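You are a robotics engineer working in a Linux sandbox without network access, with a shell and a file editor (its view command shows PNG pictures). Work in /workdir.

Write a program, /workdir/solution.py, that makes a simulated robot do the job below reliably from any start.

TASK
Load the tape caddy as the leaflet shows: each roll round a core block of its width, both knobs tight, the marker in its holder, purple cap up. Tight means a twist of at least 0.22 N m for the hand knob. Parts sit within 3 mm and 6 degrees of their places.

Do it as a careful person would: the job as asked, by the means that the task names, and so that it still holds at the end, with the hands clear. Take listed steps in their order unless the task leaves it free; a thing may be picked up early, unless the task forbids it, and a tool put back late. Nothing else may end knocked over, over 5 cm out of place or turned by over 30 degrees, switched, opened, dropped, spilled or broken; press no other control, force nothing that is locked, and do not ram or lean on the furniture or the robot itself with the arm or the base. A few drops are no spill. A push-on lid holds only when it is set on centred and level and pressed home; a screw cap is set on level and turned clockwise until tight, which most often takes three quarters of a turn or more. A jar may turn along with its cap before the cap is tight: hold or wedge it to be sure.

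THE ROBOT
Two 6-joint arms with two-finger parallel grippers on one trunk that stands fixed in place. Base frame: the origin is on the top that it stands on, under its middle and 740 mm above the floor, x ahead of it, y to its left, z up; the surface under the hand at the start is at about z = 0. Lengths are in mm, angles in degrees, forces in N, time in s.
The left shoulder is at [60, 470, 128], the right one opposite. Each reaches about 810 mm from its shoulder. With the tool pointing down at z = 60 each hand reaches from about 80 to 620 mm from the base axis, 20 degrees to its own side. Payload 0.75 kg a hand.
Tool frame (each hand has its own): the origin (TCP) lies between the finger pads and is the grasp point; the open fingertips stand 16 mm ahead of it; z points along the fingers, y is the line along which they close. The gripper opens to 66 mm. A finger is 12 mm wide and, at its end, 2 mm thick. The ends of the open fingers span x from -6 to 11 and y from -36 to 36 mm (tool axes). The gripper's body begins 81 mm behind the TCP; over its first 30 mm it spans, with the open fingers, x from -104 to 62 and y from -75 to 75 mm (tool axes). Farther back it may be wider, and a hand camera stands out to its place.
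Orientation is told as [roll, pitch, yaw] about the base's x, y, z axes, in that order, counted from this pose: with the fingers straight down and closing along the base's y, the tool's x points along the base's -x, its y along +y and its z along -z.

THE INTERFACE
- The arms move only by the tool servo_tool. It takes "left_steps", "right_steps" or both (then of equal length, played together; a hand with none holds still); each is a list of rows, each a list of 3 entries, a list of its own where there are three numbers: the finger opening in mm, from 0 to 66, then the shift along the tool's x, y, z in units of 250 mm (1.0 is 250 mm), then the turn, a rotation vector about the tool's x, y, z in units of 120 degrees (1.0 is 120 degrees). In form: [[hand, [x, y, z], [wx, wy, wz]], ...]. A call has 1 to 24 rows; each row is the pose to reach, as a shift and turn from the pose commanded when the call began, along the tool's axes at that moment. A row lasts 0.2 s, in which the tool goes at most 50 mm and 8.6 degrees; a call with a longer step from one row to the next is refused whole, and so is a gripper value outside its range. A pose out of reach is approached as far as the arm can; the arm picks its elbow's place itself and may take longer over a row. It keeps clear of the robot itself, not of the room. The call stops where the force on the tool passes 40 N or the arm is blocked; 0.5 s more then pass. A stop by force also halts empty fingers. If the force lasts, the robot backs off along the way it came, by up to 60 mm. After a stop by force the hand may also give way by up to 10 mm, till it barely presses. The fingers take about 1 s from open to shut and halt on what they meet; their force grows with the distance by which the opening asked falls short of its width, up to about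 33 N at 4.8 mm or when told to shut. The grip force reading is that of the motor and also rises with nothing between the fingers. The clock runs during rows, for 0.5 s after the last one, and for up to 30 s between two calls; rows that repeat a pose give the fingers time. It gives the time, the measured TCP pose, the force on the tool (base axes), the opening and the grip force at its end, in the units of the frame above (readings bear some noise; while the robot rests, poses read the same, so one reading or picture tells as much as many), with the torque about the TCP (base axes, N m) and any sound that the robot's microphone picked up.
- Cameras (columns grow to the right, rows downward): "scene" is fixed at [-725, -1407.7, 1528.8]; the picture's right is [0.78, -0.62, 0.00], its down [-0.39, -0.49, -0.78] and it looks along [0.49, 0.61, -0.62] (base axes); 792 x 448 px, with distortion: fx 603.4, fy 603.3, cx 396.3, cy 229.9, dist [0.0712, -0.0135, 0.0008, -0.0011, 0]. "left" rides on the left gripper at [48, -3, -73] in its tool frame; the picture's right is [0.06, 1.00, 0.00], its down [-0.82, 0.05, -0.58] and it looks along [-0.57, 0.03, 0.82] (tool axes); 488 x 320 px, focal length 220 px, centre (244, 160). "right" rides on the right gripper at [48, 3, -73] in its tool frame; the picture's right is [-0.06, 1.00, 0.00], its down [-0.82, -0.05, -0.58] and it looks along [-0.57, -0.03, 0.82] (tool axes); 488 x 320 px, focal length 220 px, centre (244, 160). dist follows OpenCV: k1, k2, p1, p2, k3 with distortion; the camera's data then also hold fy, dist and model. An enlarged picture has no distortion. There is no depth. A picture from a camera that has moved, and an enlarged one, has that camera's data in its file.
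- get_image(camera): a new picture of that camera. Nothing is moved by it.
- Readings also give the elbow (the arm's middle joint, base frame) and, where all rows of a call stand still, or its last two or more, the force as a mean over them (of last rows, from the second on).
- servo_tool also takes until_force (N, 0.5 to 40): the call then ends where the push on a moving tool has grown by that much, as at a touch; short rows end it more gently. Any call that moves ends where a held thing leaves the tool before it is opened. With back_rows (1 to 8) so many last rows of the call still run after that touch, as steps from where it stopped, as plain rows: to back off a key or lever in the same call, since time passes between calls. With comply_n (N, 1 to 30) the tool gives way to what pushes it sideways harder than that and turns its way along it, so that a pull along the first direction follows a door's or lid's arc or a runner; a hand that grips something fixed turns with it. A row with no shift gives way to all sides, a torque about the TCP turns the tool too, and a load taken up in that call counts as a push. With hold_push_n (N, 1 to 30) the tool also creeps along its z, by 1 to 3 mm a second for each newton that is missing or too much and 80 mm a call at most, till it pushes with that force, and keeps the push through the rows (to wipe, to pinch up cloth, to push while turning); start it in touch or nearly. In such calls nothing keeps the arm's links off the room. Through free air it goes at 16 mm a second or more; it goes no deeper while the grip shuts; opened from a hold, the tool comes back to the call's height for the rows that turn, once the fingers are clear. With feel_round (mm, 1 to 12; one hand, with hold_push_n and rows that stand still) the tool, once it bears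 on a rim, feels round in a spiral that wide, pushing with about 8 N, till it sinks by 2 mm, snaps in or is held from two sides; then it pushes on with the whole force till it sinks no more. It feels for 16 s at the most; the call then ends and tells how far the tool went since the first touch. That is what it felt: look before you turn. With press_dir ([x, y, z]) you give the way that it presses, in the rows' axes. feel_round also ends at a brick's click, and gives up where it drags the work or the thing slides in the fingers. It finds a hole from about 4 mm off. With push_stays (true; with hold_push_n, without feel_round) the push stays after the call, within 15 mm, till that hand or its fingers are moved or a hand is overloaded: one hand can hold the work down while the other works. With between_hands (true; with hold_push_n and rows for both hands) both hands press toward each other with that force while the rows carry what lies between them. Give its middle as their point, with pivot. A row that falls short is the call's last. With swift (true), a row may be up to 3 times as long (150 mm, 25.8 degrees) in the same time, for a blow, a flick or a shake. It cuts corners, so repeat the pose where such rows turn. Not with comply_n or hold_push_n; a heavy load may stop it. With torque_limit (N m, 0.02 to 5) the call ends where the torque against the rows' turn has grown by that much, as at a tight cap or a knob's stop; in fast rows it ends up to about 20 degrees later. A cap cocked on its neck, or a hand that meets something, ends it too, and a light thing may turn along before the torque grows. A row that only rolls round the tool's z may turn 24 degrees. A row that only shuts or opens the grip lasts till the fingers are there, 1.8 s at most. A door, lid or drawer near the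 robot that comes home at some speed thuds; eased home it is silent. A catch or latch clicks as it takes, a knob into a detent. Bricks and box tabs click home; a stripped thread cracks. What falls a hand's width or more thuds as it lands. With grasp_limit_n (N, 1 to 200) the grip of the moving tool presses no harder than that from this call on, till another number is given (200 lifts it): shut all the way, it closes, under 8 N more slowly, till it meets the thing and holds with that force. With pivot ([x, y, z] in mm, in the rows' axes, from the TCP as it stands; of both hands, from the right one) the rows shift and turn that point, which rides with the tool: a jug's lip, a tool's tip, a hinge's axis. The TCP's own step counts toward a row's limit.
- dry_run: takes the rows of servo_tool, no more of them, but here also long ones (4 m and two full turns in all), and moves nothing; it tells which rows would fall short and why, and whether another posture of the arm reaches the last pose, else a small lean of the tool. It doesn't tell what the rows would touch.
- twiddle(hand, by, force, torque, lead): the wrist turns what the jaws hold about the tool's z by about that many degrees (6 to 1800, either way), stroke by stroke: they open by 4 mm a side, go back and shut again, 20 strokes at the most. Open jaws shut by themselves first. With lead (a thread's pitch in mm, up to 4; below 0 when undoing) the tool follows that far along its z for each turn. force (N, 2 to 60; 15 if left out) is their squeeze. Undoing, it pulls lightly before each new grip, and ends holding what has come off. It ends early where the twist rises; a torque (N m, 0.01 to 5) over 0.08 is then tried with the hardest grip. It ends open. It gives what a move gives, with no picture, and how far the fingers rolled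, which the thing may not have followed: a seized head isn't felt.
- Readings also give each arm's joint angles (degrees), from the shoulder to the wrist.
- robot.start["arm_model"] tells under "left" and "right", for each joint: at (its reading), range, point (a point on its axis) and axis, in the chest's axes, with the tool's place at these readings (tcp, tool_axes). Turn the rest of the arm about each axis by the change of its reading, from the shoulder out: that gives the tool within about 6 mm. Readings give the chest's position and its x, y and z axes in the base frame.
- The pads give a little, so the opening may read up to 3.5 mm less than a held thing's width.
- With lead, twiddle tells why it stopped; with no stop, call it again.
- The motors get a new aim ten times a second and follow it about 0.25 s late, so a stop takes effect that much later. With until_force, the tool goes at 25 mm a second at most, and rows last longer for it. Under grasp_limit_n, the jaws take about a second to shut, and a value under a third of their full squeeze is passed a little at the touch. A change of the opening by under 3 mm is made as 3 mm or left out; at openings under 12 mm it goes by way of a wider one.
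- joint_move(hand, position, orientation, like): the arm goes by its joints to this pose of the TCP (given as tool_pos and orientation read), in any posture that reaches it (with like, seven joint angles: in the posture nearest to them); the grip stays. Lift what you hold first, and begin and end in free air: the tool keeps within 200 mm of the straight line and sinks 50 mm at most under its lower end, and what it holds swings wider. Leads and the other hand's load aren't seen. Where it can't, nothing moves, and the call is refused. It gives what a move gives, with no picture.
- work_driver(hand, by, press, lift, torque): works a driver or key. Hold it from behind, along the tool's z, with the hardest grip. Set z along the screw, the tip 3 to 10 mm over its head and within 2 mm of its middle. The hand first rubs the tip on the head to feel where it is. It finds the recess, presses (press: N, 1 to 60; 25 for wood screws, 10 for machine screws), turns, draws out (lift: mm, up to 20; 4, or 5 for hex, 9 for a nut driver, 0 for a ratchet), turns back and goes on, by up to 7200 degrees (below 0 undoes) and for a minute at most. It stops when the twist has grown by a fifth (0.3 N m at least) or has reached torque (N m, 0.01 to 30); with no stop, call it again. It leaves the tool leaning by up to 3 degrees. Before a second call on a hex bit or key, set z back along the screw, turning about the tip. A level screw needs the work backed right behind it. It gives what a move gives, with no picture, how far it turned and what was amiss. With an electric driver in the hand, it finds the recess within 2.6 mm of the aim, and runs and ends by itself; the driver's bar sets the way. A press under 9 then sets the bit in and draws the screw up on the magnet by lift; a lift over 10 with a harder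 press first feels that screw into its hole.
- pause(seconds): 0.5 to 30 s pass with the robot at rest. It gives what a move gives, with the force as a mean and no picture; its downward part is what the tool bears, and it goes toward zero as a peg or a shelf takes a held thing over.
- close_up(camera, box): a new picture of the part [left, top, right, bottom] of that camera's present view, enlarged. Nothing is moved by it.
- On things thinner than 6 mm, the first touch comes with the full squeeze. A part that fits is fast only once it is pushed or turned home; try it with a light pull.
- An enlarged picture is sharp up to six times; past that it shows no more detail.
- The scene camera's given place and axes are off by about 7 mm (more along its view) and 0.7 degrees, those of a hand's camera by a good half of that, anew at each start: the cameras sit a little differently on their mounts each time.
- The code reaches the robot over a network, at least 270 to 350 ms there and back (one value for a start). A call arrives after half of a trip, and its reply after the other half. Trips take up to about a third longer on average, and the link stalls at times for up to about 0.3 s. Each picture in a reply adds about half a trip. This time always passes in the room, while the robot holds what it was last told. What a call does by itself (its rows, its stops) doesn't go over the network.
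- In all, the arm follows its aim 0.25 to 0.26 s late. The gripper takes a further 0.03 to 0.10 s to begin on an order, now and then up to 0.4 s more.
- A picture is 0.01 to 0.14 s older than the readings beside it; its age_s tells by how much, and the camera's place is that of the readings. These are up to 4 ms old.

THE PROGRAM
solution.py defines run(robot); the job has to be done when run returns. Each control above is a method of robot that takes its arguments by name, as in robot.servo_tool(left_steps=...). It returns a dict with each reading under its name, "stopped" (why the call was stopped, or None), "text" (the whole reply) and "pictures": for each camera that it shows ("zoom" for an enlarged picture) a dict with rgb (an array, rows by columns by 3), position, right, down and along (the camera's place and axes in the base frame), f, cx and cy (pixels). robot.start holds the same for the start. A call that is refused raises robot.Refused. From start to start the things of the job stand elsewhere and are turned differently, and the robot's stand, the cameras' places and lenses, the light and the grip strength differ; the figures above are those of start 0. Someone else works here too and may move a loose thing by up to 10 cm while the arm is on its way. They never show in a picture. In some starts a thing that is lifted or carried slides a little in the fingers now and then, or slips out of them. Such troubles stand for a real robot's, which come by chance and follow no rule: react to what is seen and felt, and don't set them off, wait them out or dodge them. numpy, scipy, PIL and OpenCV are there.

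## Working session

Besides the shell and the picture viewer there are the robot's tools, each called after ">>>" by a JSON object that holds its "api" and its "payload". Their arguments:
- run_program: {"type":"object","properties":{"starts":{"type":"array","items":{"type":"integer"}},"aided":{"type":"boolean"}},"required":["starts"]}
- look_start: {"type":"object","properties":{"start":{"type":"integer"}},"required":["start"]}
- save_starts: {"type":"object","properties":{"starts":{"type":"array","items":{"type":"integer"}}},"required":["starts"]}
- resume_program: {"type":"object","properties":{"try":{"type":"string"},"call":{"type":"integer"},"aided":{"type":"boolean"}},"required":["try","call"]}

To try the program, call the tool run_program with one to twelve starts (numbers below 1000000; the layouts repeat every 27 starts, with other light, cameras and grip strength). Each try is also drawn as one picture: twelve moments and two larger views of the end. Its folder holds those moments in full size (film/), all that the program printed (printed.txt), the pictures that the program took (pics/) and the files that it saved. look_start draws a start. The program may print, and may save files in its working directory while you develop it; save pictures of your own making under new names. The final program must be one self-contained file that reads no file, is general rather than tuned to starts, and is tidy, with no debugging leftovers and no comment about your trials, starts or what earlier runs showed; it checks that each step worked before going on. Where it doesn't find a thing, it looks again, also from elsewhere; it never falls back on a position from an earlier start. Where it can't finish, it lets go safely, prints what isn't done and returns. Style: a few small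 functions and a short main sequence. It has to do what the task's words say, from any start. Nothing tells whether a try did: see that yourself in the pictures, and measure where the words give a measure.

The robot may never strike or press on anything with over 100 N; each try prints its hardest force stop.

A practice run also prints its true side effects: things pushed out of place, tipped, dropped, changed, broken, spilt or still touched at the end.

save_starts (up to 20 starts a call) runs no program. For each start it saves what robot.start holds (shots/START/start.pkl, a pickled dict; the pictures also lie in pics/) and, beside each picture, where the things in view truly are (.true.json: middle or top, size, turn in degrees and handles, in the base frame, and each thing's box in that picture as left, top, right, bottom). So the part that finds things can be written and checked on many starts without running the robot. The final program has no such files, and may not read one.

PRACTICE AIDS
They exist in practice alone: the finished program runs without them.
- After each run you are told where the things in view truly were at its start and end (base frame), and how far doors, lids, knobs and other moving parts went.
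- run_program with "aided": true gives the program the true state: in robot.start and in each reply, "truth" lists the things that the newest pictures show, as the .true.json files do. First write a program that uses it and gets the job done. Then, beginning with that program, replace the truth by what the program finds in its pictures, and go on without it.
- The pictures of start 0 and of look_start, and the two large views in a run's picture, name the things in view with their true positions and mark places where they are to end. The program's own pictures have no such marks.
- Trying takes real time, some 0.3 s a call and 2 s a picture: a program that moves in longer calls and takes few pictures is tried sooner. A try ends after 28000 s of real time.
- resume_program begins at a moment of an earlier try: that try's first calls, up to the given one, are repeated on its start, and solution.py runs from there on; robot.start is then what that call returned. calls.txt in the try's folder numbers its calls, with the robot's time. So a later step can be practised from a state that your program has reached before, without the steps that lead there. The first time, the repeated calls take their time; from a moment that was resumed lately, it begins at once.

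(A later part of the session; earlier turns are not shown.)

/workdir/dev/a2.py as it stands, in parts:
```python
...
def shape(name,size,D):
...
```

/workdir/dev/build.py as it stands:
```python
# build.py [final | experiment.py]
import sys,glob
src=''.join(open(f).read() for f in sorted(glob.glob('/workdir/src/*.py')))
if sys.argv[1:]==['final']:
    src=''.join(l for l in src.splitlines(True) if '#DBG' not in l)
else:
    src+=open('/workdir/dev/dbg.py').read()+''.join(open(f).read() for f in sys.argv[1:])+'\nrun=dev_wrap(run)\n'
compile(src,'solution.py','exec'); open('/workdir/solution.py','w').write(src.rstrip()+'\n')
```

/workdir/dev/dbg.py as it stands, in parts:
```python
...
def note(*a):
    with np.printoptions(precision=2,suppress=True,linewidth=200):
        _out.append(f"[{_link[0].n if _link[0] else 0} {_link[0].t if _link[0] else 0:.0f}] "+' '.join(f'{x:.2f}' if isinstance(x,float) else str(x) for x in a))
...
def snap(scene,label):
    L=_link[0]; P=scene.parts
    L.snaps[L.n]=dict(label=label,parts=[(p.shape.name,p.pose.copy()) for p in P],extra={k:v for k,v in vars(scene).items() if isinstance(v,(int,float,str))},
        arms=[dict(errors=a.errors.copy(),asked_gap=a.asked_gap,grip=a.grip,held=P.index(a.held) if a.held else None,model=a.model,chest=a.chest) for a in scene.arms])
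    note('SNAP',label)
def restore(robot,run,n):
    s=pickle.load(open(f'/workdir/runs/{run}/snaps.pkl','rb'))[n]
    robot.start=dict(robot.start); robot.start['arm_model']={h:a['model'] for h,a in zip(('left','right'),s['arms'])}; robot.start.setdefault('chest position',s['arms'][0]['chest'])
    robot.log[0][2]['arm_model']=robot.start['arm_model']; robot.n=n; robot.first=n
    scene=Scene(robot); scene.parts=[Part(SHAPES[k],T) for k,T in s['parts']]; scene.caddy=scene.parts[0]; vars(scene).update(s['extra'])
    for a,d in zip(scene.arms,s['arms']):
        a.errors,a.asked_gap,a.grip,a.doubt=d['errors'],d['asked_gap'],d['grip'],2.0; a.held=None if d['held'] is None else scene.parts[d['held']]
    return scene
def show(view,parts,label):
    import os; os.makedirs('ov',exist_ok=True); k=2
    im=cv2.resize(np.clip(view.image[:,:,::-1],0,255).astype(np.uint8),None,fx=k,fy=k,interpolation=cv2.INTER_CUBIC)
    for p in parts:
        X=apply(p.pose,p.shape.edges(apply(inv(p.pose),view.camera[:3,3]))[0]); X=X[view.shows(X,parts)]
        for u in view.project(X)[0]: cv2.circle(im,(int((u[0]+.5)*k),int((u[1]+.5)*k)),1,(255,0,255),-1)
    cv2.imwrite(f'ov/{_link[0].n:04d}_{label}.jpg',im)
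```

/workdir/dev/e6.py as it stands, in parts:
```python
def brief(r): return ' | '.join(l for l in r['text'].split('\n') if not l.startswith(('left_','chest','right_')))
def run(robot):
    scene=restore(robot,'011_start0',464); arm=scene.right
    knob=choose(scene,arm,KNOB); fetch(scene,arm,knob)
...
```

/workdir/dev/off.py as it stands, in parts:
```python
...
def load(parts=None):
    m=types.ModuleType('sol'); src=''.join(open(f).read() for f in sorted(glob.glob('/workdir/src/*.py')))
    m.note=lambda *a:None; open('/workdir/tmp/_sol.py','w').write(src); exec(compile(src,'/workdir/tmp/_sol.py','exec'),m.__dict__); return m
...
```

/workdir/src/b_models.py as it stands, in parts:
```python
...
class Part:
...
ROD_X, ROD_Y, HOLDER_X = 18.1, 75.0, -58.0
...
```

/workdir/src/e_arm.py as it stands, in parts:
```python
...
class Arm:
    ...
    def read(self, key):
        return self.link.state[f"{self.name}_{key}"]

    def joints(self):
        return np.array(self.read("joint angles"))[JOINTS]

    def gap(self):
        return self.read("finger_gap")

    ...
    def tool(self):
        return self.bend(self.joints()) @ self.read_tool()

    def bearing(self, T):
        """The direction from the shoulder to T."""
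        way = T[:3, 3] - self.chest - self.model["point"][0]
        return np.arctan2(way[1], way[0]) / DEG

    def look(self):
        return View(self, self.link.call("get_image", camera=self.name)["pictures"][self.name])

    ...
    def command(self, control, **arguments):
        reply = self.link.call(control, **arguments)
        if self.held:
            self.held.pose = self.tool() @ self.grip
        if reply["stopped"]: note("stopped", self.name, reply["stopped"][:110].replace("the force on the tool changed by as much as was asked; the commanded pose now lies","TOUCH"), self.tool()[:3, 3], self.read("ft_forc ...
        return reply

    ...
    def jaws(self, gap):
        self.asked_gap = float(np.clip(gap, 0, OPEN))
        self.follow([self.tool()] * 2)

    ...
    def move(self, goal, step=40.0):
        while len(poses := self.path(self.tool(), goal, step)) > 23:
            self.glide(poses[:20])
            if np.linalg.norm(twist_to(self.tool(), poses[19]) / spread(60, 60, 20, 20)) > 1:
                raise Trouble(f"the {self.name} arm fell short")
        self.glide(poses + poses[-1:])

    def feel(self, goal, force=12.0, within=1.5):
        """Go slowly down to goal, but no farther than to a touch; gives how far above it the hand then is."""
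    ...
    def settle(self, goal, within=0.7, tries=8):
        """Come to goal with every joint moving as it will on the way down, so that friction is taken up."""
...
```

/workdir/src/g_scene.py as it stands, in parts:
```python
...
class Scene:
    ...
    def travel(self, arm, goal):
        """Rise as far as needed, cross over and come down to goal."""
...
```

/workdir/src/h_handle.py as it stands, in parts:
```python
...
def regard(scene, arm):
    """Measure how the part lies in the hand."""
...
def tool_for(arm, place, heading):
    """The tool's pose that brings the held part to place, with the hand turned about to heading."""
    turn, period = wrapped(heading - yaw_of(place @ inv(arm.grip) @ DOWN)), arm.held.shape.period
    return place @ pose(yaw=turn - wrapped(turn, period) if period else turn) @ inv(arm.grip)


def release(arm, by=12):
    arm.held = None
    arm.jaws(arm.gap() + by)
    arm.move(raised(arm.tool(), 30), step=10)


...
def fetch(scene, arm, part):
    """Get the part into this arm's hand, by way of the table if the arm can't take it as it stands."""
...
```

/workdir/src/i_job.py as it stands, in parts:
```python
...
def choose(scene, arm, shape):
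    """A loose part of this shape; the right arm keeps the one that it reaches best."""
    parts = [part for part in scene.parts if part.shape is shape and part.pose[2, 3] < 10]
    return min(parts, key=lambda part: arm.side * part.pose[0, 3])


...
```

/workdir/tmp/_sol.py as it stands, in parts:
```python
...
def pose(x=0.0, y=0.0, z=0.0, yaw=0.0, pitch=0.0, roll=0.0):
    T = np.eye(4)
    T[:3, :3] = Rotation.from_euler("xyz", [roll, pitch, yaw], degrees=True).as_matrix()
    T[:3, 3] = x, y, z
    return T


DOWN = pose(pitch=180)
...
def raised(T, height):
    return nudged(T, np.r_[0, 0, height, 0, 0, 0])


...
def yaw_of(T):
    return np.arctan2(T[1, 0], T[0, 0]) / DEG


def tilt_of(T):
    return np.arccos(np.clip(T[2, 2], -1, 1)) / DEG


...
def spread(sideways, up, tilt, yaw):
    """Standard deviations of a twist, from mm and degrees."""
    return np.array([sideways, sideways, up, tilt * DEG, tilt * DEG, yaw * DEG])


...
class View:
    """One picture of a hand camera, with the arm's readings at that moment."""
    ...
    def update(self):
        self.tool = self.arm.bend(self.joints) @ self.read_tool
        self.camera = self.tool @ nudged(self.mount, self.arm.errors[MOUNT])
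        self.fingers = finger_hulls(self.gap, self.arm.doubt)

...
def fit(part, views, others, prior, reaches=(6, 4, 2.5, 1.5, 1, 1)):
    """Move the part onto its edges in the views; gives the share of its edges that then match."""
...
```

View /workdir/tmp/m.png

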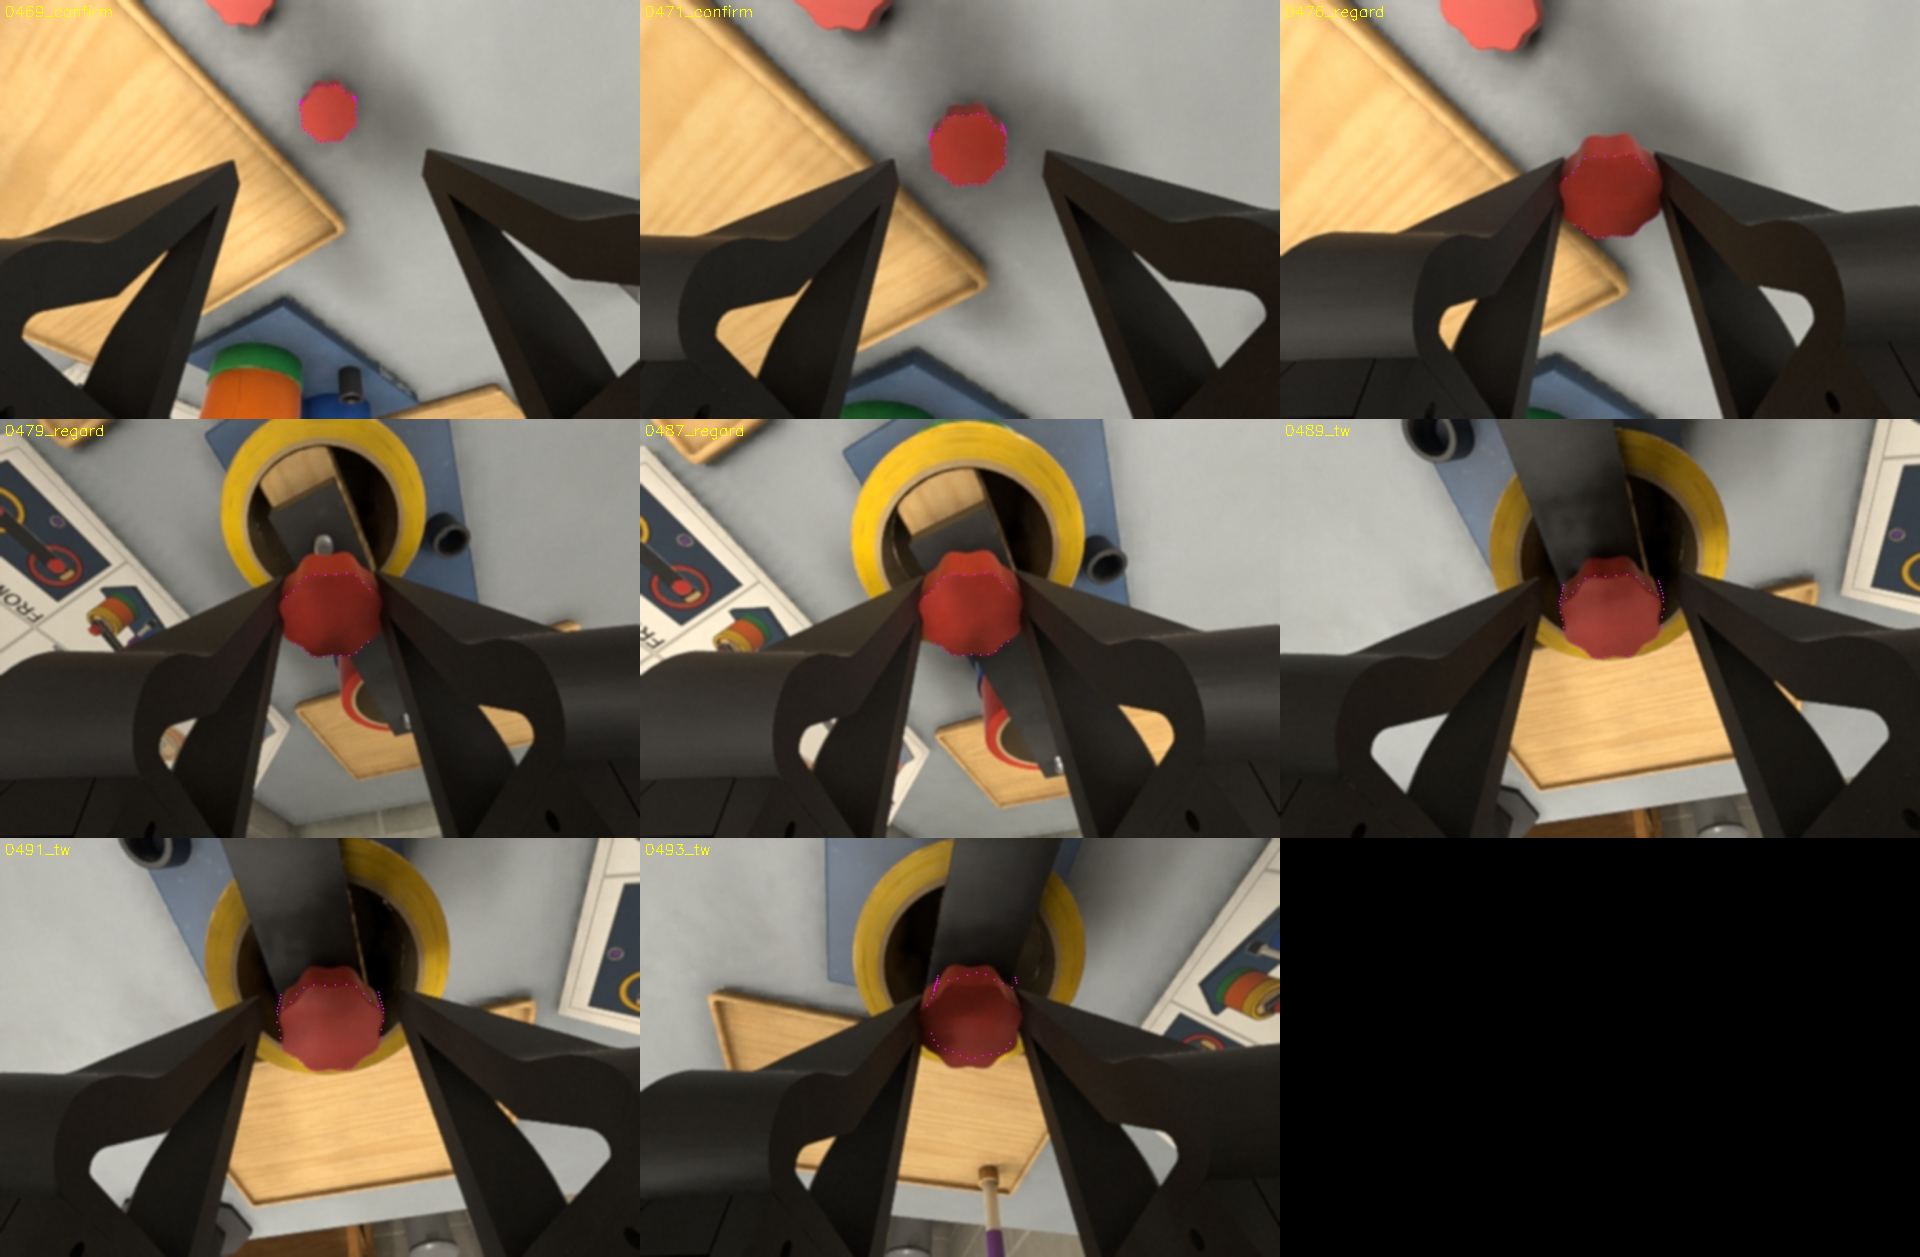

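```bash
cd /workdir && python3 - <<'EOF'
s=open('dev/dbg.py').read()
s=s.replace("    import os; os.makedirs('ov',exist_ok=True); k=2\n","""    import os; os.makedirs('ov',exist_ok=True); k=2
    pickle.dump(dict(image=view.image.round().astype(np.uint8),camera=view.camera,tool=view.tool,gap=view.gap,focal=view.focal,centre=view.centre,fingers=view.fingers,parts=[(p.shape.name,p.pose) for p in parts]),open(f'ov/{_link[0].n:04d}_{label}.pkl','wb'))
""")
s+='''def brief(r): return ' | '.join(l for l in r['text'].split('\\n') if not l.startswith(('left_','chest','right_')))
'''
open('dev/dbg.py','w').write(s)
open('dev/off.py','a').write('''def ov(S,path):
    d=pickle.load(open(path,'rb')); v=S.View.__new__(S.View); vars(v).update(d); v.image=d['image'].astype(np.float32)
    sh={s.name:s for s in S.LOOSE+[S.CADDY,S.TRAY]}
    return v,[S.Part(sh[n],T) for n,T in d['parts']]
''')
EOF
cat > dev/e7.py <<'EOF'
def roll(arm,angle,step,**o):
    n=int(np.ceil(abs(angle)/step)); rows=[[arm.asked_gap,[0,0,0],[0,0,angle*k/n/120]] for k in range(1,n+1)]
    return arm.command('servo_tool',**{arm.name+'_steps':rows},**o)
def run(robot):
    scene=restore(robot,'011_start0',464); arm=scene.right
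    marker=choose(scene,arm,MARKER); fetch(scene,arm,marker)
    place=scene.caddy.pose@pose(HOLDER_X,0,PLATE_TOP); heading=arm.bearing(place)
    scene.travel(arm,raised(tool_for(arm,place,heading),50)); regard(scene,arm); note('grip',arm.grip[:3,3],tilt_of(DOWN@arm.grip))
    goal=tool_for(arm,place,heading); arm.settle(raised(goal,35)); arm.feel(raised(goal,-5),10,6); regard(scene,arm); release(arm,16)
    arm.move(raised(arm.tool(),40)); show(arm.look(),[marker],'m')
    knob=choose(scene,arm,KNOB); fetch(scene,arm,knob)
    place=scene.caddy.pose@pose(ROD_X,arm.side*ROD_Y,STUD_TOP); heading=arm.bearing(place)+140
    scene.travel(arm,raised(tool_for(arm,place,heading),20)); regard(scene,arm); note('grip',arm.grip[:3,3],tilt_of(DOWN@arm.grip))
    goal=tool_for(arm,place,heading); arm.settle(raised(goal,5)); snap(scene,'knob settled')
    arm.feel(raised(goal,-12),8,20); note('knob',arm.held.pose[:3,3]-place[:3,3],arm.joints()); snap(scene,'knob down')
    for k in range(9):
        r=roll(arm,270,18,hold_push_n=4,torque_limit=0.3); note(brief(r)); note(arm.tool()[:3,3]-place[:3,3],arm.joints(),arm.gap(),arm.read('ft_torque'),arm.read('ft_force'))
        arm.held=None; arm.jaws(46); v=arm.look(); knob.pose=place@pose(z=knob.pose[2,3]-place[2,3],yaw=yaw_of(arm.tool()@DOWN)+22.5)
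        q=fit(knob,[v],[],spread(1,4,.1,15)); show(v,[knob],'tw'); note('knob',q,knob.pose[:3,3]-place[:3,3],[t['centre']+[t['yaw']] for t in arm.link.robot.log[-1][2]['truth'] if 'knob' in t['name']])
        if r['stopped']: break
        roll(arm,-270,22.5); arm.jaws(0); snap(scene,'regripped')
EOF
python3 dev/build.py dev/e7.py
```

```text
(no output)
```

>>> {"api": "resume_program", "payload": {"try": "011_start0", "call": 464, "aided": true}}

```text
start 0: the program ran to its end; ended at 867 s after 56 calls; force stops 0; side effects: caddy yoke is still touched; picture: runs/013_start0/film.png
truly, at the start (base frame, mm): caddy base middle [378.0, 0.0, 72.0], turned -90.0 degrees; thick core block middle [382.0, -480.0, 25.0], turned 97.0 degrees; blue court tape middle [263.0, 240.0, 31.0], turned -90.0 degrees; thin core block middle [446.0, -235.0, 19.0], turned -90.0 degrees; green court tape middle [320.0, 360.0, 19.0], turned -90.0 degrees; thick core block middle [310.0, -235.0, 31.0], turned -90.0 degrees; red court tape middle [453.0, 360.0, 31.0], turned -90.0 degrees; thick core block middle [514.0, -235.0, 31.0], turned -90.0 degrees; orange court tape middle [493.0, 240.0, 31.0], turned -90.0 degrees; thin core block middle [378.0, -235.0, 19.0], turned -90.0 degrees; yellow court tape middle [378.0, 240.0, 19.0], turned -90.0 degrees; carrying yoke middle [366.0, -318.0, 13.0], turned -4.0 degrees; chalk marker middle [508.0, -380.0, 65.0], turned -90.0 degrees; hand knob middle [155.0, -257.0, 11.0], turned 79.0 degrees; parts tray middle [378.0, -300.0, 13.0], turned -90.0 degrees; parts tray middle [378.0, 300.0, 8.0], turned -90.0 degrees
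truly, at the end (base frame, mm): caddy base middle [378.0, 0.0, 72.0], turned -90.0 degrees; thick core block middle [395.0, 75.0, 93.0], turned -92.0 degrees; blue court tape middle [398.0, 74.0, 43.0], turned -125.0 degrees; thin core block middle [396.0, -75.0, 31.0], turned -89.0 degrees; green court tape middle [396.0, -75.0, 31.0], turned -139.0 degrees; red court tape middle [396.0, 74.0, 93.0], turned -150.0 degrees; thick core block middle [396.0, -75.0, 68.0], turned -90.0 degrees; orange court tape middle [396.0, -74.0, 68.0], turned -135.0 degrees; thin core block middle [396.0, -75.0, 106.0], turned -90.0 degrees; yellow court tape middle [396.0, -74.0, 106.0], turned -92.0 degrees; carrying yoke middle [395.0, 1.0, 128.0], turned 90.0 degrees; chalk marker middle [320.0, -1.0, 77.0], turned -40.0 degrees; hand knob middle [396.0, -75.0, 151.0], turned 164.0 degrees; parts tray middle [375.0, -300.0, 13.0], turned -90.0 degrees; parts tray middle [378.0, 300.0, 8.0], turned -90.0 degrees; caddy leaflet middle [681.0, 8.0, 133.0], turned -91.0 degrees
```

```bash
cd /workdir && ls && wc -l src/*.py dev/*.py && cat src/a_head.py src/b_models.py
```

```text
dev
pics
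runs
shots
solution.py
src
start0
tmp
  103 src/a_head.py
   73 src/b_models.py
  127 src/c_vision.py
   70 src/d_search.py
  163 src/e_arm.py
   74 src/f_calib.py
  152 src/g_scene.py
  144 src/h_handle.py
   35 src/i_job.py
   16 dev/a1.py
   59 dev/a2.py
   20 dev/a3.py
   14 dev/a4.py
   16 dev/a5.py
   64 dev/b1.py
   23 dev/b2.py
   43 dev/base0.py
    8 dev/build.py
   18 dev/c1.py
   14 dev/c2.py
   38 dev/c3.py
   14 dev/c4.py
   14 dev/c5.py
    9 dev/c6.py
   12 dev/c7.py
   48 dev/dbg.py
   12 dev/e1.py
   12 dev/e2.py
   28 dev/e3.py
   25 dev/e4.py
   10 dev/e5.py
   11 dev/e6.py
   21 dev/e7.py
   13 dev/mont.py
   39 dev/off.py
  145 dev/vis0.py
 1687 total
"""Load the tape caddy as its leaflet shows.

Every part has a wire model that is matched to the edges in the hand cameras' pictures.
The arms' reading errors are first calibrated on the caddy. Each arm reaches only its own
rod, so a part for the far rod is handed over by way of a free spot on the table.
Lengths are in mm, poses are 4 x 4 matrices, small motions are twists (shift, rotation vector).
"""
import cv2
import numpy as np
from scipy.spatial import ConvexHull
from scipy.spatial.transform import Rotation

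DEG = np.pi / 180


class Trouble(Exception):
    """A step did not work out."""


# ---------------------------------------------------------------- geometry

def pose(x=0.0, y=0.0, z=0.0, yaw=0.0, pitch=0.0, roll=0.0):
    T = np.eye(4)
    T[:3, :3] = Rotation.from_euler("xyz", [roll, pitch, yaw], degrees=True).as_matrix()
    T[:3, 3] = x, y, z
    return T


DOWN = pose(pitch=180)
inv = np.linalg.inv


def apply(T, points):
    return np.asarray(points, float) @ T[:3, :3].T + T[:3, 3]


def nudged(T, twist):
    """T, shifted and turned about its own origin along the base's axes."""
    out = T.copy()
    out[:3, :3] = Rotation.from_rotvec(twist[3:]).as_matrix() @ T[:3, :3]
    out[:3, 3] += twist[:3]
    return out


def twist_to(T, goal):
    return np.r_[goal[:3, 3] - T[:3, 3], Rotation.from_matrix(goal[:3, :3] @ T[:3, :3].T).as_rotvec()]


def raised(T, height):
    return nudged(T, np.r_[0, 0, height, 0, 0, 0])


def turn_about(point, axis, angle):
    T = nudged(np.eye(4), np.r_[0, 0, 0, axis * angle])
    T[:3, 3] = point - T[:3, :3] @ point
    return T


def yaw_of(T):
    return np.arctan2(T[1, 0], T[0, 0]) / DEG


def tilt_of(T):
    return np.arccos(np.clip(T[2, 2], -1, 1)) / DEG


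def wrapped(angle, period=360):
    return (angle + period / 2) % period - period / 2


def spread(sideways, up, tilt, yaw):
    """Standard deviations of a twist, from mm and degrees."""
    return np.array([sideways, sideways, up, tilt * DEG, tilt * DEG, yaw * DEG])


def circle(radius, x=0.0, y=0.0, lobes=0.0):
    a = np.arange(64) * np.pi / 32
    r = radius + lobes * np.cos(8 * a)
    return np.c_[x + r * np.cos(a), y + r * np.sin(a)]


def rectangle(a, b):
    return np.array([[a, b], [-a, b], [-a, -b], [a, -b]], float)


def flatted_disc(radius, half_width):
    a = np.linspace(-1, 1, 9) * np.arcsin(half_width / radius)
    arc = radius * np.c_[np.cos(a), np.sin(a)]
    return np.vstack([arc, -arc])


def at_height(outline, z):
    return np.c_[outline, np.full(len(outline), z)]


def trace(outline, z, step=3.0):
    """Evenly spaced points along a closed outline, and the steps between them."""
    closed = at_height(np.vstack([outline, outline[:1]]), z)
    run = np.r_[0, np.cumsum(np.linalg.norm(np.diff(closed, axis=0), axis=1))]
    marks = np.linspace(0, run[-1], max(24, int(run[-1] / step)) + 1)
    ends = np.stack([np.interp(marks, run, c) for c in closed.T], 1)
    return (ends[1:] + ends[:-1]) / 2, np.diff(ends, axis=0)


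# ---------------------------------------------------------------- the parts

class Shape:
    """Upright prisms (outline, foot, top) and further rims (outline, height); the first prism is the main one."""

    def __init__(self, name, prisms, rims=(), period=0, colour=None):
        self.name, self.prisms, self.period, self.colour = name, prisms, period, colour
        self.outline, _, self.top = prisms[0]
        self.radius = np.linalg.norm(self.outline, axis=1).max()
        self.rims = [(outline, top) for outline, _, top in prisms] + list(rims)
        self.points, self.steps = (np.vstack(v) for v in zip(*(trace(*rim) for rim in self.rims)))
        self.hulls = [self.planes(*prism) for prism in prisms]
        rim = trace(self.outline, self.top, 6)[0]
        self.cloud = np.vstack([self.points] + [rim * [k, k, 1] for k in (0.75, 0.5, 0.25)])

    @staticmethod
    def planes(outline, foot, top):
        sides = ConvexHull(outline[::max(1, len(outline) // 32)]).equations
        return np.vstack([np.insert(sides, 2, 0, axis=1), [0, 0, 1, -top], [0, 0, -1, foot]])

    def edges(self, eye):
        """Points on the rims and on the upright contours as seen from eye, with the steps along them."""
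        points, steps = [self.points], [self.steps]
        for outline, foot, top in self.prisms:
            side, sight = np.roll(outline, -1, 0) - outline, eye[:2] - outline
            facing = side[:, 1] * sight[:, 0] > side[:, 0] * sight[:, 1]
            heights = np.arange(top - 2, foot + 2, -2.0)
            for corner in outline[facing != np.roll(facing, 1)]:
                points.append(np.c_[np.tile(corner, (len(heights), 1)), heights])
                steps.append(np.tile([0, 0, 2.0], (len(heights), 1)))
        return np.vstack(points), np.vstack(steps)


class Part:
    def __init__(self, shape, where):
        self.shape, self.pose = shape, where


def block(name, height):
    return Shape(name, [(flatted_disc(36.5, 16.8), 0, height - 0.4)], [(circle(8.3), height)], 180, WOOD)


def roll(name, diameter, height, colour):
    rims = [(circle(40.7), height - 0.2), (circle(37.9), height - 0.2)]
    return Shape(name, [(circle(diameter / 2 - 0.2), 0, height - 0.5)], rims, 0, colour)


def tray():
    shape = Shape("tray", [(rectangle(124, 179), 0, 14)], period=180, colour=WOOD)
    walls = [rectangle(3, 180) + (x, 0) for x in (-122, 122)] + [rectangle(125, 3) + (0, y) for y in (-177, 177)]
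    shape.hulls, shape.cloud = [shape.planes(wall, 0, 14.5) for wall in walls], shape.points
    return shape


ROD_X, ROD_Y, HOLDER_X = 18.1, 75.0, -58.0
PLATE_TOP, SHOULDER_TOP, STUD_TOP, HOLDER_TOP, TRAY_FLOOR = 18.0, 121.0, 143.0, 47.0, 6.0

WOOD = (208, 166, 108)
CADDY = Shape("caddy", [(rectangle(79.5, 139.5), 0, 16.7), (circle(13.7, HOLDER_X), 17, 46.7)]
              + [(circle(radius, ROD_X, y), foot, top) for y in (-ROD_Y, ROD_Y)
                 for radius, foot, top in ((7.9, 17, 118.8), (3.7, 121, 142.1))],
              [(rectangle(79.5, 139.5), 2.5)], 180, (75, 100, 135))
TRAY = tray()
THICK, THIN = block("thick core block", 50), block("thin core block", 25)
BLUE, GREEN = roll("blue tape", 102, 50, (64, 98, 168)), roll("green tape", 104, 25, (54, 130, 68))
RED, ORANGE = roll("red tape", 98, 50, (175, 62, 50)), roll("orange tape", 100, 50, (215, 110, 36))
YELLOW = roll("yellow tape", 102, 25, (212, 170, 36))
YOKE = Shape("yoke", [(rectangle(96.8, 15.9), 0, 13.6)], [(circle(4.6, x), 14) for x in (-ROD_Y, ROD_Y)], 180, (75, 75, 75))
KNOB = Shape("hand knob", [(circle(16.05, lobes=0.9), 6, 20.5)], period=45, colour=(205, 85, 77))
MARKER = Shape("marker", [(circle(9.0), 78, 117), (circle(8.5), 0, 78)], colour=(120, 74, 156))
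ROLLS = (BLUE, GREEN, RED, ORANGE, YELLOW)
```

```bash
cd /workdir && cat src/c_vision.py src/d_search.py
```

```text
# ---------------------------------------------------------------- pictures

FINGER = ((16, 6, 3), (-10, 13, 11), (-45, 25, 22), (-75, 25, 24))  # z, half width, thickness
PAD_X = 2.5


def finger_hulls(gap, margin):
    """The two fingers as bounding planes in the tool frame."""
    hulls = []
    for side in (-1, 1):
        corners = [(PAD_X + x, side * (gap / 2 + y), z) for z, half, thick in FINGER for x in (-half, half) for y in (0, thick)]
        hulls.append(ConvexHull(corners).equations - [0, 0, 0, margin])
    return hulls


def behind(points, eye, hull):
    """Which points does a convex body hide from eye?"""
    outside = hull[:, :3] @ points.T + hull[:, 3:]
    rate = hull[:, :3] @ eye[:, None] + hull[:, 3:] - outside
    crossing = -outside / np.where(np.abs(rate) < 1e-9, 1e-9, rate)
    return np.where(rate < 0, crossing, 0).max(0) < np.where(rate >= 0, crossing, 1).min(0)


class View:
    """One picture of a hand camera, with the arm's readings at that moment."""

    def __init__(self, arm, picture):
        self.arm, self.joints, self.read_tool, self.gap = arm, arm.joints(), arm.read_tool(), arm.gap()
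        self.image = cv2.GaussianBlur(picture["rgb"].astype(np.float32), (0, 0), 0.7)
        self.focal, self.centre = picture["f"], np.array([picture["cx"], picture["cy"]]) - 0.5
        u, _, vt = np.linalg.svd(np.array([picture[k] for k in ("right", "down", "along")]).T)
        camera = pose(*picture["position"])
        camera[:3, :3] = u @ vt
        self.mount = inv(self.read_tool) @ camera
        self.update()

    def update(self):
        self.tool = self.arm.bend(self.joints) @ self.read_tool
        self.camera = self.tool @ nudged(self.mount, self.arm.errors[MOUNT])
        self.fingers = finger_hulls(self.gap, self.arm.doubt)

    def project(self, points):
        local = apply(inv(self.camera), points)
        depth = np.maximum(local[..., 2], 1e-3)
        return self.centre + self.focal * local[..., :2] / depth[..., None], depth

    def sample(self, pixels):
        return cv2.remap(self.image, pixels.astype(np.float32), None, cv2.INTER_LINEAR, borderMode=cv2.BORDER_REPLICATE)

    def shows(self, points, parts=()):
        """Which points lie in the picture, hidden neither by a finger nor by one of the parts?"""
        pixels, depth = self.project(points)
        seen = (depth > 15) & (pixels > 3).all(1) & (pixels < np.array(self.image.shape[1::-1]) - 4).all(1)
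        hulls = [hull @ inv(self.tool) for hull in self.fingers]
        hulls += [hull @ inv(part.pose) + [0, 0, 0, 0.7] for part in parts for hull in part.shape.hulls]
        for hull in hulls:
            if seen.any():
                seen[seen] = ~behind(points[seen], self.camera[:3, 3], hull)
        return seen


def nearest_edges(view, pixels, normals, reach):
    """The offset (pixels) and clearness (0 to 1) of the likeliest edge across each model point."""
    offsets = np.arange(-np.ceil(reach) - 1.5, np.ceil(reach) + 1.6, 0.5)
    line = pixels[:, None] + offsets[:, None] * normals[:, None]
    along = np.c_[-normals[:, 1], normals[:, 0]][:, None]
    left, middle, right = (view.sample(line + k * along) for k in (-1.5, 0, 1.5))
    colour = (left + middle + right) / 3
    slope = np.linalg.norm(colour[:, 2:] - colour[:, :-2], axis=2)
    askew = np.linalg.norm(left - right, axis=2)[:, 1:-1] / 3
    contrast = ((slope - askew) / (colour.mean(2)[:, 1:-1] + 40))[:, 1:-1]
    peak = (slope[:, 1:-1] >= slope[:, 2:]) & (slope[:, 1:-1] > slope[:, :-2])
    merit = peak * np.sqrt(np.clip(contrast, 0, 0.2)) * np.exp(-(offsets[2:-2] / reach) ** 2)
    row, best = np.arange(len(pixels)), merit.argmax(1)
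    a, b, c = (slope[row, best + k] for k in range(3))
    offset = offsets[best + 2] + np.clip(0.25 * (a - c) / np.minimum(a - 2 * b + c, -1e-6), -0.5, 0.5)
    return offset, np.clip((contrast[row, best] - 0.012) / 0.04, 0, 1) * peak[row, best]


def edge_evidence(view, part, others, reach):
    """Normal equations for a twist of the part, the length of its edges in view and how much of that matches."""
    points, steps = part.shape.edges(apply(inv(part.pose), view.camera[:3, 3]))
    points, steps = apply(part.pose, points), steps @ part.pose[:3, :3].T
    seen = view.shows(points, [part] + [other for other in others if other is not part])
    if seen.sum() < 8:
        return np.zeros((6, 6)), np.zeros(6), 0.0, 0.0
    points, steps = points[seen], steps[seen]
    pixels, depth = view.project(points)
    tangents = view.project(points + steps)[0] - pixels
    length = np.linalg.norm(tangents, axis=1) + 1e-9
    normals = np.c_[tangents[:, 1], -tangents[:, 0]] / length[:, None]
    scale = view.focal / depth
    reach = np.clip(reach * np.median(scale), 2, 30)
    offset, clearness = nearest_edges(view, pixels, normals, reach)
    pull = np.c_[normals, -(normals * (pixels - view.centre)).sum(1) / view.focal] * scale[:, None]
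    pull = pull @ view.camera[:3, :3].T
    rows = np.c_[pull, np.cross(points - part.pose[:3, 3], pull)]
    noise = np.hypot(0.5, 0.25 * scale)
    share = np.minimum(length / 6, 1)
    weight = share * clearness / noise ** 2 / (1 + (offset / np.maximum(noise, reach / 3)) ** 2)
    matched = share @ (np.sqrt(clearness) * (np.abs(offset) < 2 * noise))
    return rows.T @ (weight[:, None] * rows), rows.T @ (weight * offset), share.sum(), matched


def softened(view, part, H, g):
    """The normal equations, allowing for what calibration leaves of the camera's error."""
    lever = np.eye(6)
    lever[:3, 3:] = np.cross(np.eye(3), part.pose[:3, 3] - view.camera[:3, 3]).T
    slack = inv(np.eye(6) + H @ lever @ np.diag(spread(0.3, 0.3, 0.08, 0.08) ** 2) @ lever.T)
    return slack @ H, slack @ g


def fit(part, views, others, prior, reaches=(6, 4, 2.5, 1.5, 1, 1)):
    """Move the part onto its edges in the views; gives the share of its edges that then match."""
    start, stiffness = part.pose, np.diag(prior ** -2.0)
    if not part.shape.period:
        stiffness[5, 5] = 1e8
    for reach in reaches:
        H, g, seen, matched = stiffness, stiffness @ twist_to(part.pose, start), 0.0, 0.0
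        for view in views:
            h, pull, length, good = edge_evidence(view, part, others, reach)
            h, pull = softened(view, part, h, pull)
            H, g, seen, matched = H + h, g + pull, seen + length, matched + good
        part.pose = nudged(part.pose, np.linalg.solve(H, g))
    return matched / (seen + 3)


# ---------------------------------------------------------------- finding things

def likeness(colours, reference):
    """1 for the reference's tint, falling to 0 for other tints, whatever the brightness."""
    tint = [np.asarray(c) / (np.max(c, axis=-1, keepdims=True) + 1) for c in (colours, reference)]
    return np.exp(-((tint[0] - tint[1]) ** 2).sum(-1) / 0.25 ** 2)


def face_points(shape):
    """Points on the top face of a shape."""
    rim = trace(shape.outline, shape.top)[0]
    rim = rim[::max(1, len(rim) // 24)]
    return rim * [0.9, 0.9, 1] if shape in ROLLS else rim * [0.7, 0.7, 1]


def plan_maps(views, grid, colour, cell):
    """Over a grid of points: edge strength in eight directions, and likeness to a colour."""
    maps, count = np.zeros((9,) + grid.shape[:2], np.float32), np.full(grid.shape[:2], 0.5, np.float32)
    for view in views:
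        near = np.abs(grid[..., :2] - view.camera[:2, 3]).max(2) < 1.3 * view.camera[2, 3] + 30
        if min(near.any(0).sum(), near.any(1).sum()) < 4:
            continue
        box = tuple(slice(index.min(), index.max() + 1) for index in np.nonzero(near))
        coarse = grid[box][::2, ::2]
        seen = view.shows(coarse.reshape(-1, 3)).reshape(coarse.shape[:2])
        seen = cv2.resize(seen.astype(np.uint8), grid[box].shape[1::-1], interpolation=cv2.INTER_NEAREST) > 0
        plan = cv2.GaussianBlur(view.sample(view.project(grid[box])[0]), (0, 0), 0.8)
        dx, dy = (slope[seen].T for slope in np.gradient(plan, axis=(0, 1)))
        slopes = np.array([((dx * np.cos(a) + dy * np.sin(a)) ** 2).sum(0) for a in np.arange(8) * np.pi / 8])
        slopes /= np.maximum(slopes.max(0), (0.02 * cell * (plan[seen].mean(1) + 40)) ** 2)
        maps[:, box[0], box[1]][:, seen] += np.vstack([slopes - np.roll(slopes, 4, axis=0), likeness(plan[seen], colour)])
        count[box] += seen
    return maps / count


def candidates(views, shape, area, level, count):
    """The likeliest poses of a shape within area (x and y from, to), where level(points) is the surface's height."""
    cell, radius = 4.0 if shape.radius > 100 else 2.0, shape.radius
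    pad = int(radius / cell) + 2
    axes = [np.arange(low - pad * cell, high + pad * cell, cell) for low, high in (area[:2], area[2:])]
    grid = np.stack(np.meshgrid(*axes, [0.0], indexing="ij"), -1)[:, :, 0]
    grid[..., 2] = level(grid) + shape.top
    maps, grid = plan_maps(views, grid, shape.colour, cell), grid[pad:-pad, pad:-pad]
    on_top, face = np.flatnonzero(np.abs(shape.points[:, 2] - shape.top) < 1.5), face_points(shape)
    on_top, size = on_top[::max(1, len(on_top) // 70)], grid.shape[:2]
    best, best_yaw = np.full(size, -9.0), np.zeros(size)
    for yaw in np.arange(0, shape.period or 1, 1.5 * cell / radius / DEG) - shape.period / 2:
        T, score = pose(yaw=yaw), np.zeros(size, np.float32)
        steps = apply(T, shape.steps[on_top])
        directions = np.round(np.arctan2(steps[:, 0], -steps[:, 1]) / np.pi * 8).astype(int) % 8
        for layers, points, weight in ((directions, shape.points[on_top], 1.0), ([8] * len(face), face, 0.6)):
            for layer, (i, j) in zip(layers, np.round(apply(T, points)[:, :2] / cell).astype(int) + pad):
                score += maps[layer, i:i + size[0], j:j + size[1]] * np.float32(weight / len(points))
        best_yaw[score > best] = yaw
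        best = np.maximum(best, score)
    found = []
    for _ in range(count):
        at = np.unravel_index(best.argmax(), size)
        found.append(pose(*grid[at][:2], grid[at][2] - shape.top, best_yaw[at]))
        best[np.linalg.norm(grid[..., :2] - grid[at][:2], axis=2) < 20] = -9
    return found


def face_colour(views, part, others):
    """The median colour of the part's top face, or None where no view shows it."""
    points = apply(part.pose, face_points(part.shape))
    colours = [view.sample(view.project(points)[0][None])[0][view.shows(points, others)] for view in views]
    return np.median(np.vstack(colours), axis=0) if sum(map(len, colours)) >= 6 else None
```

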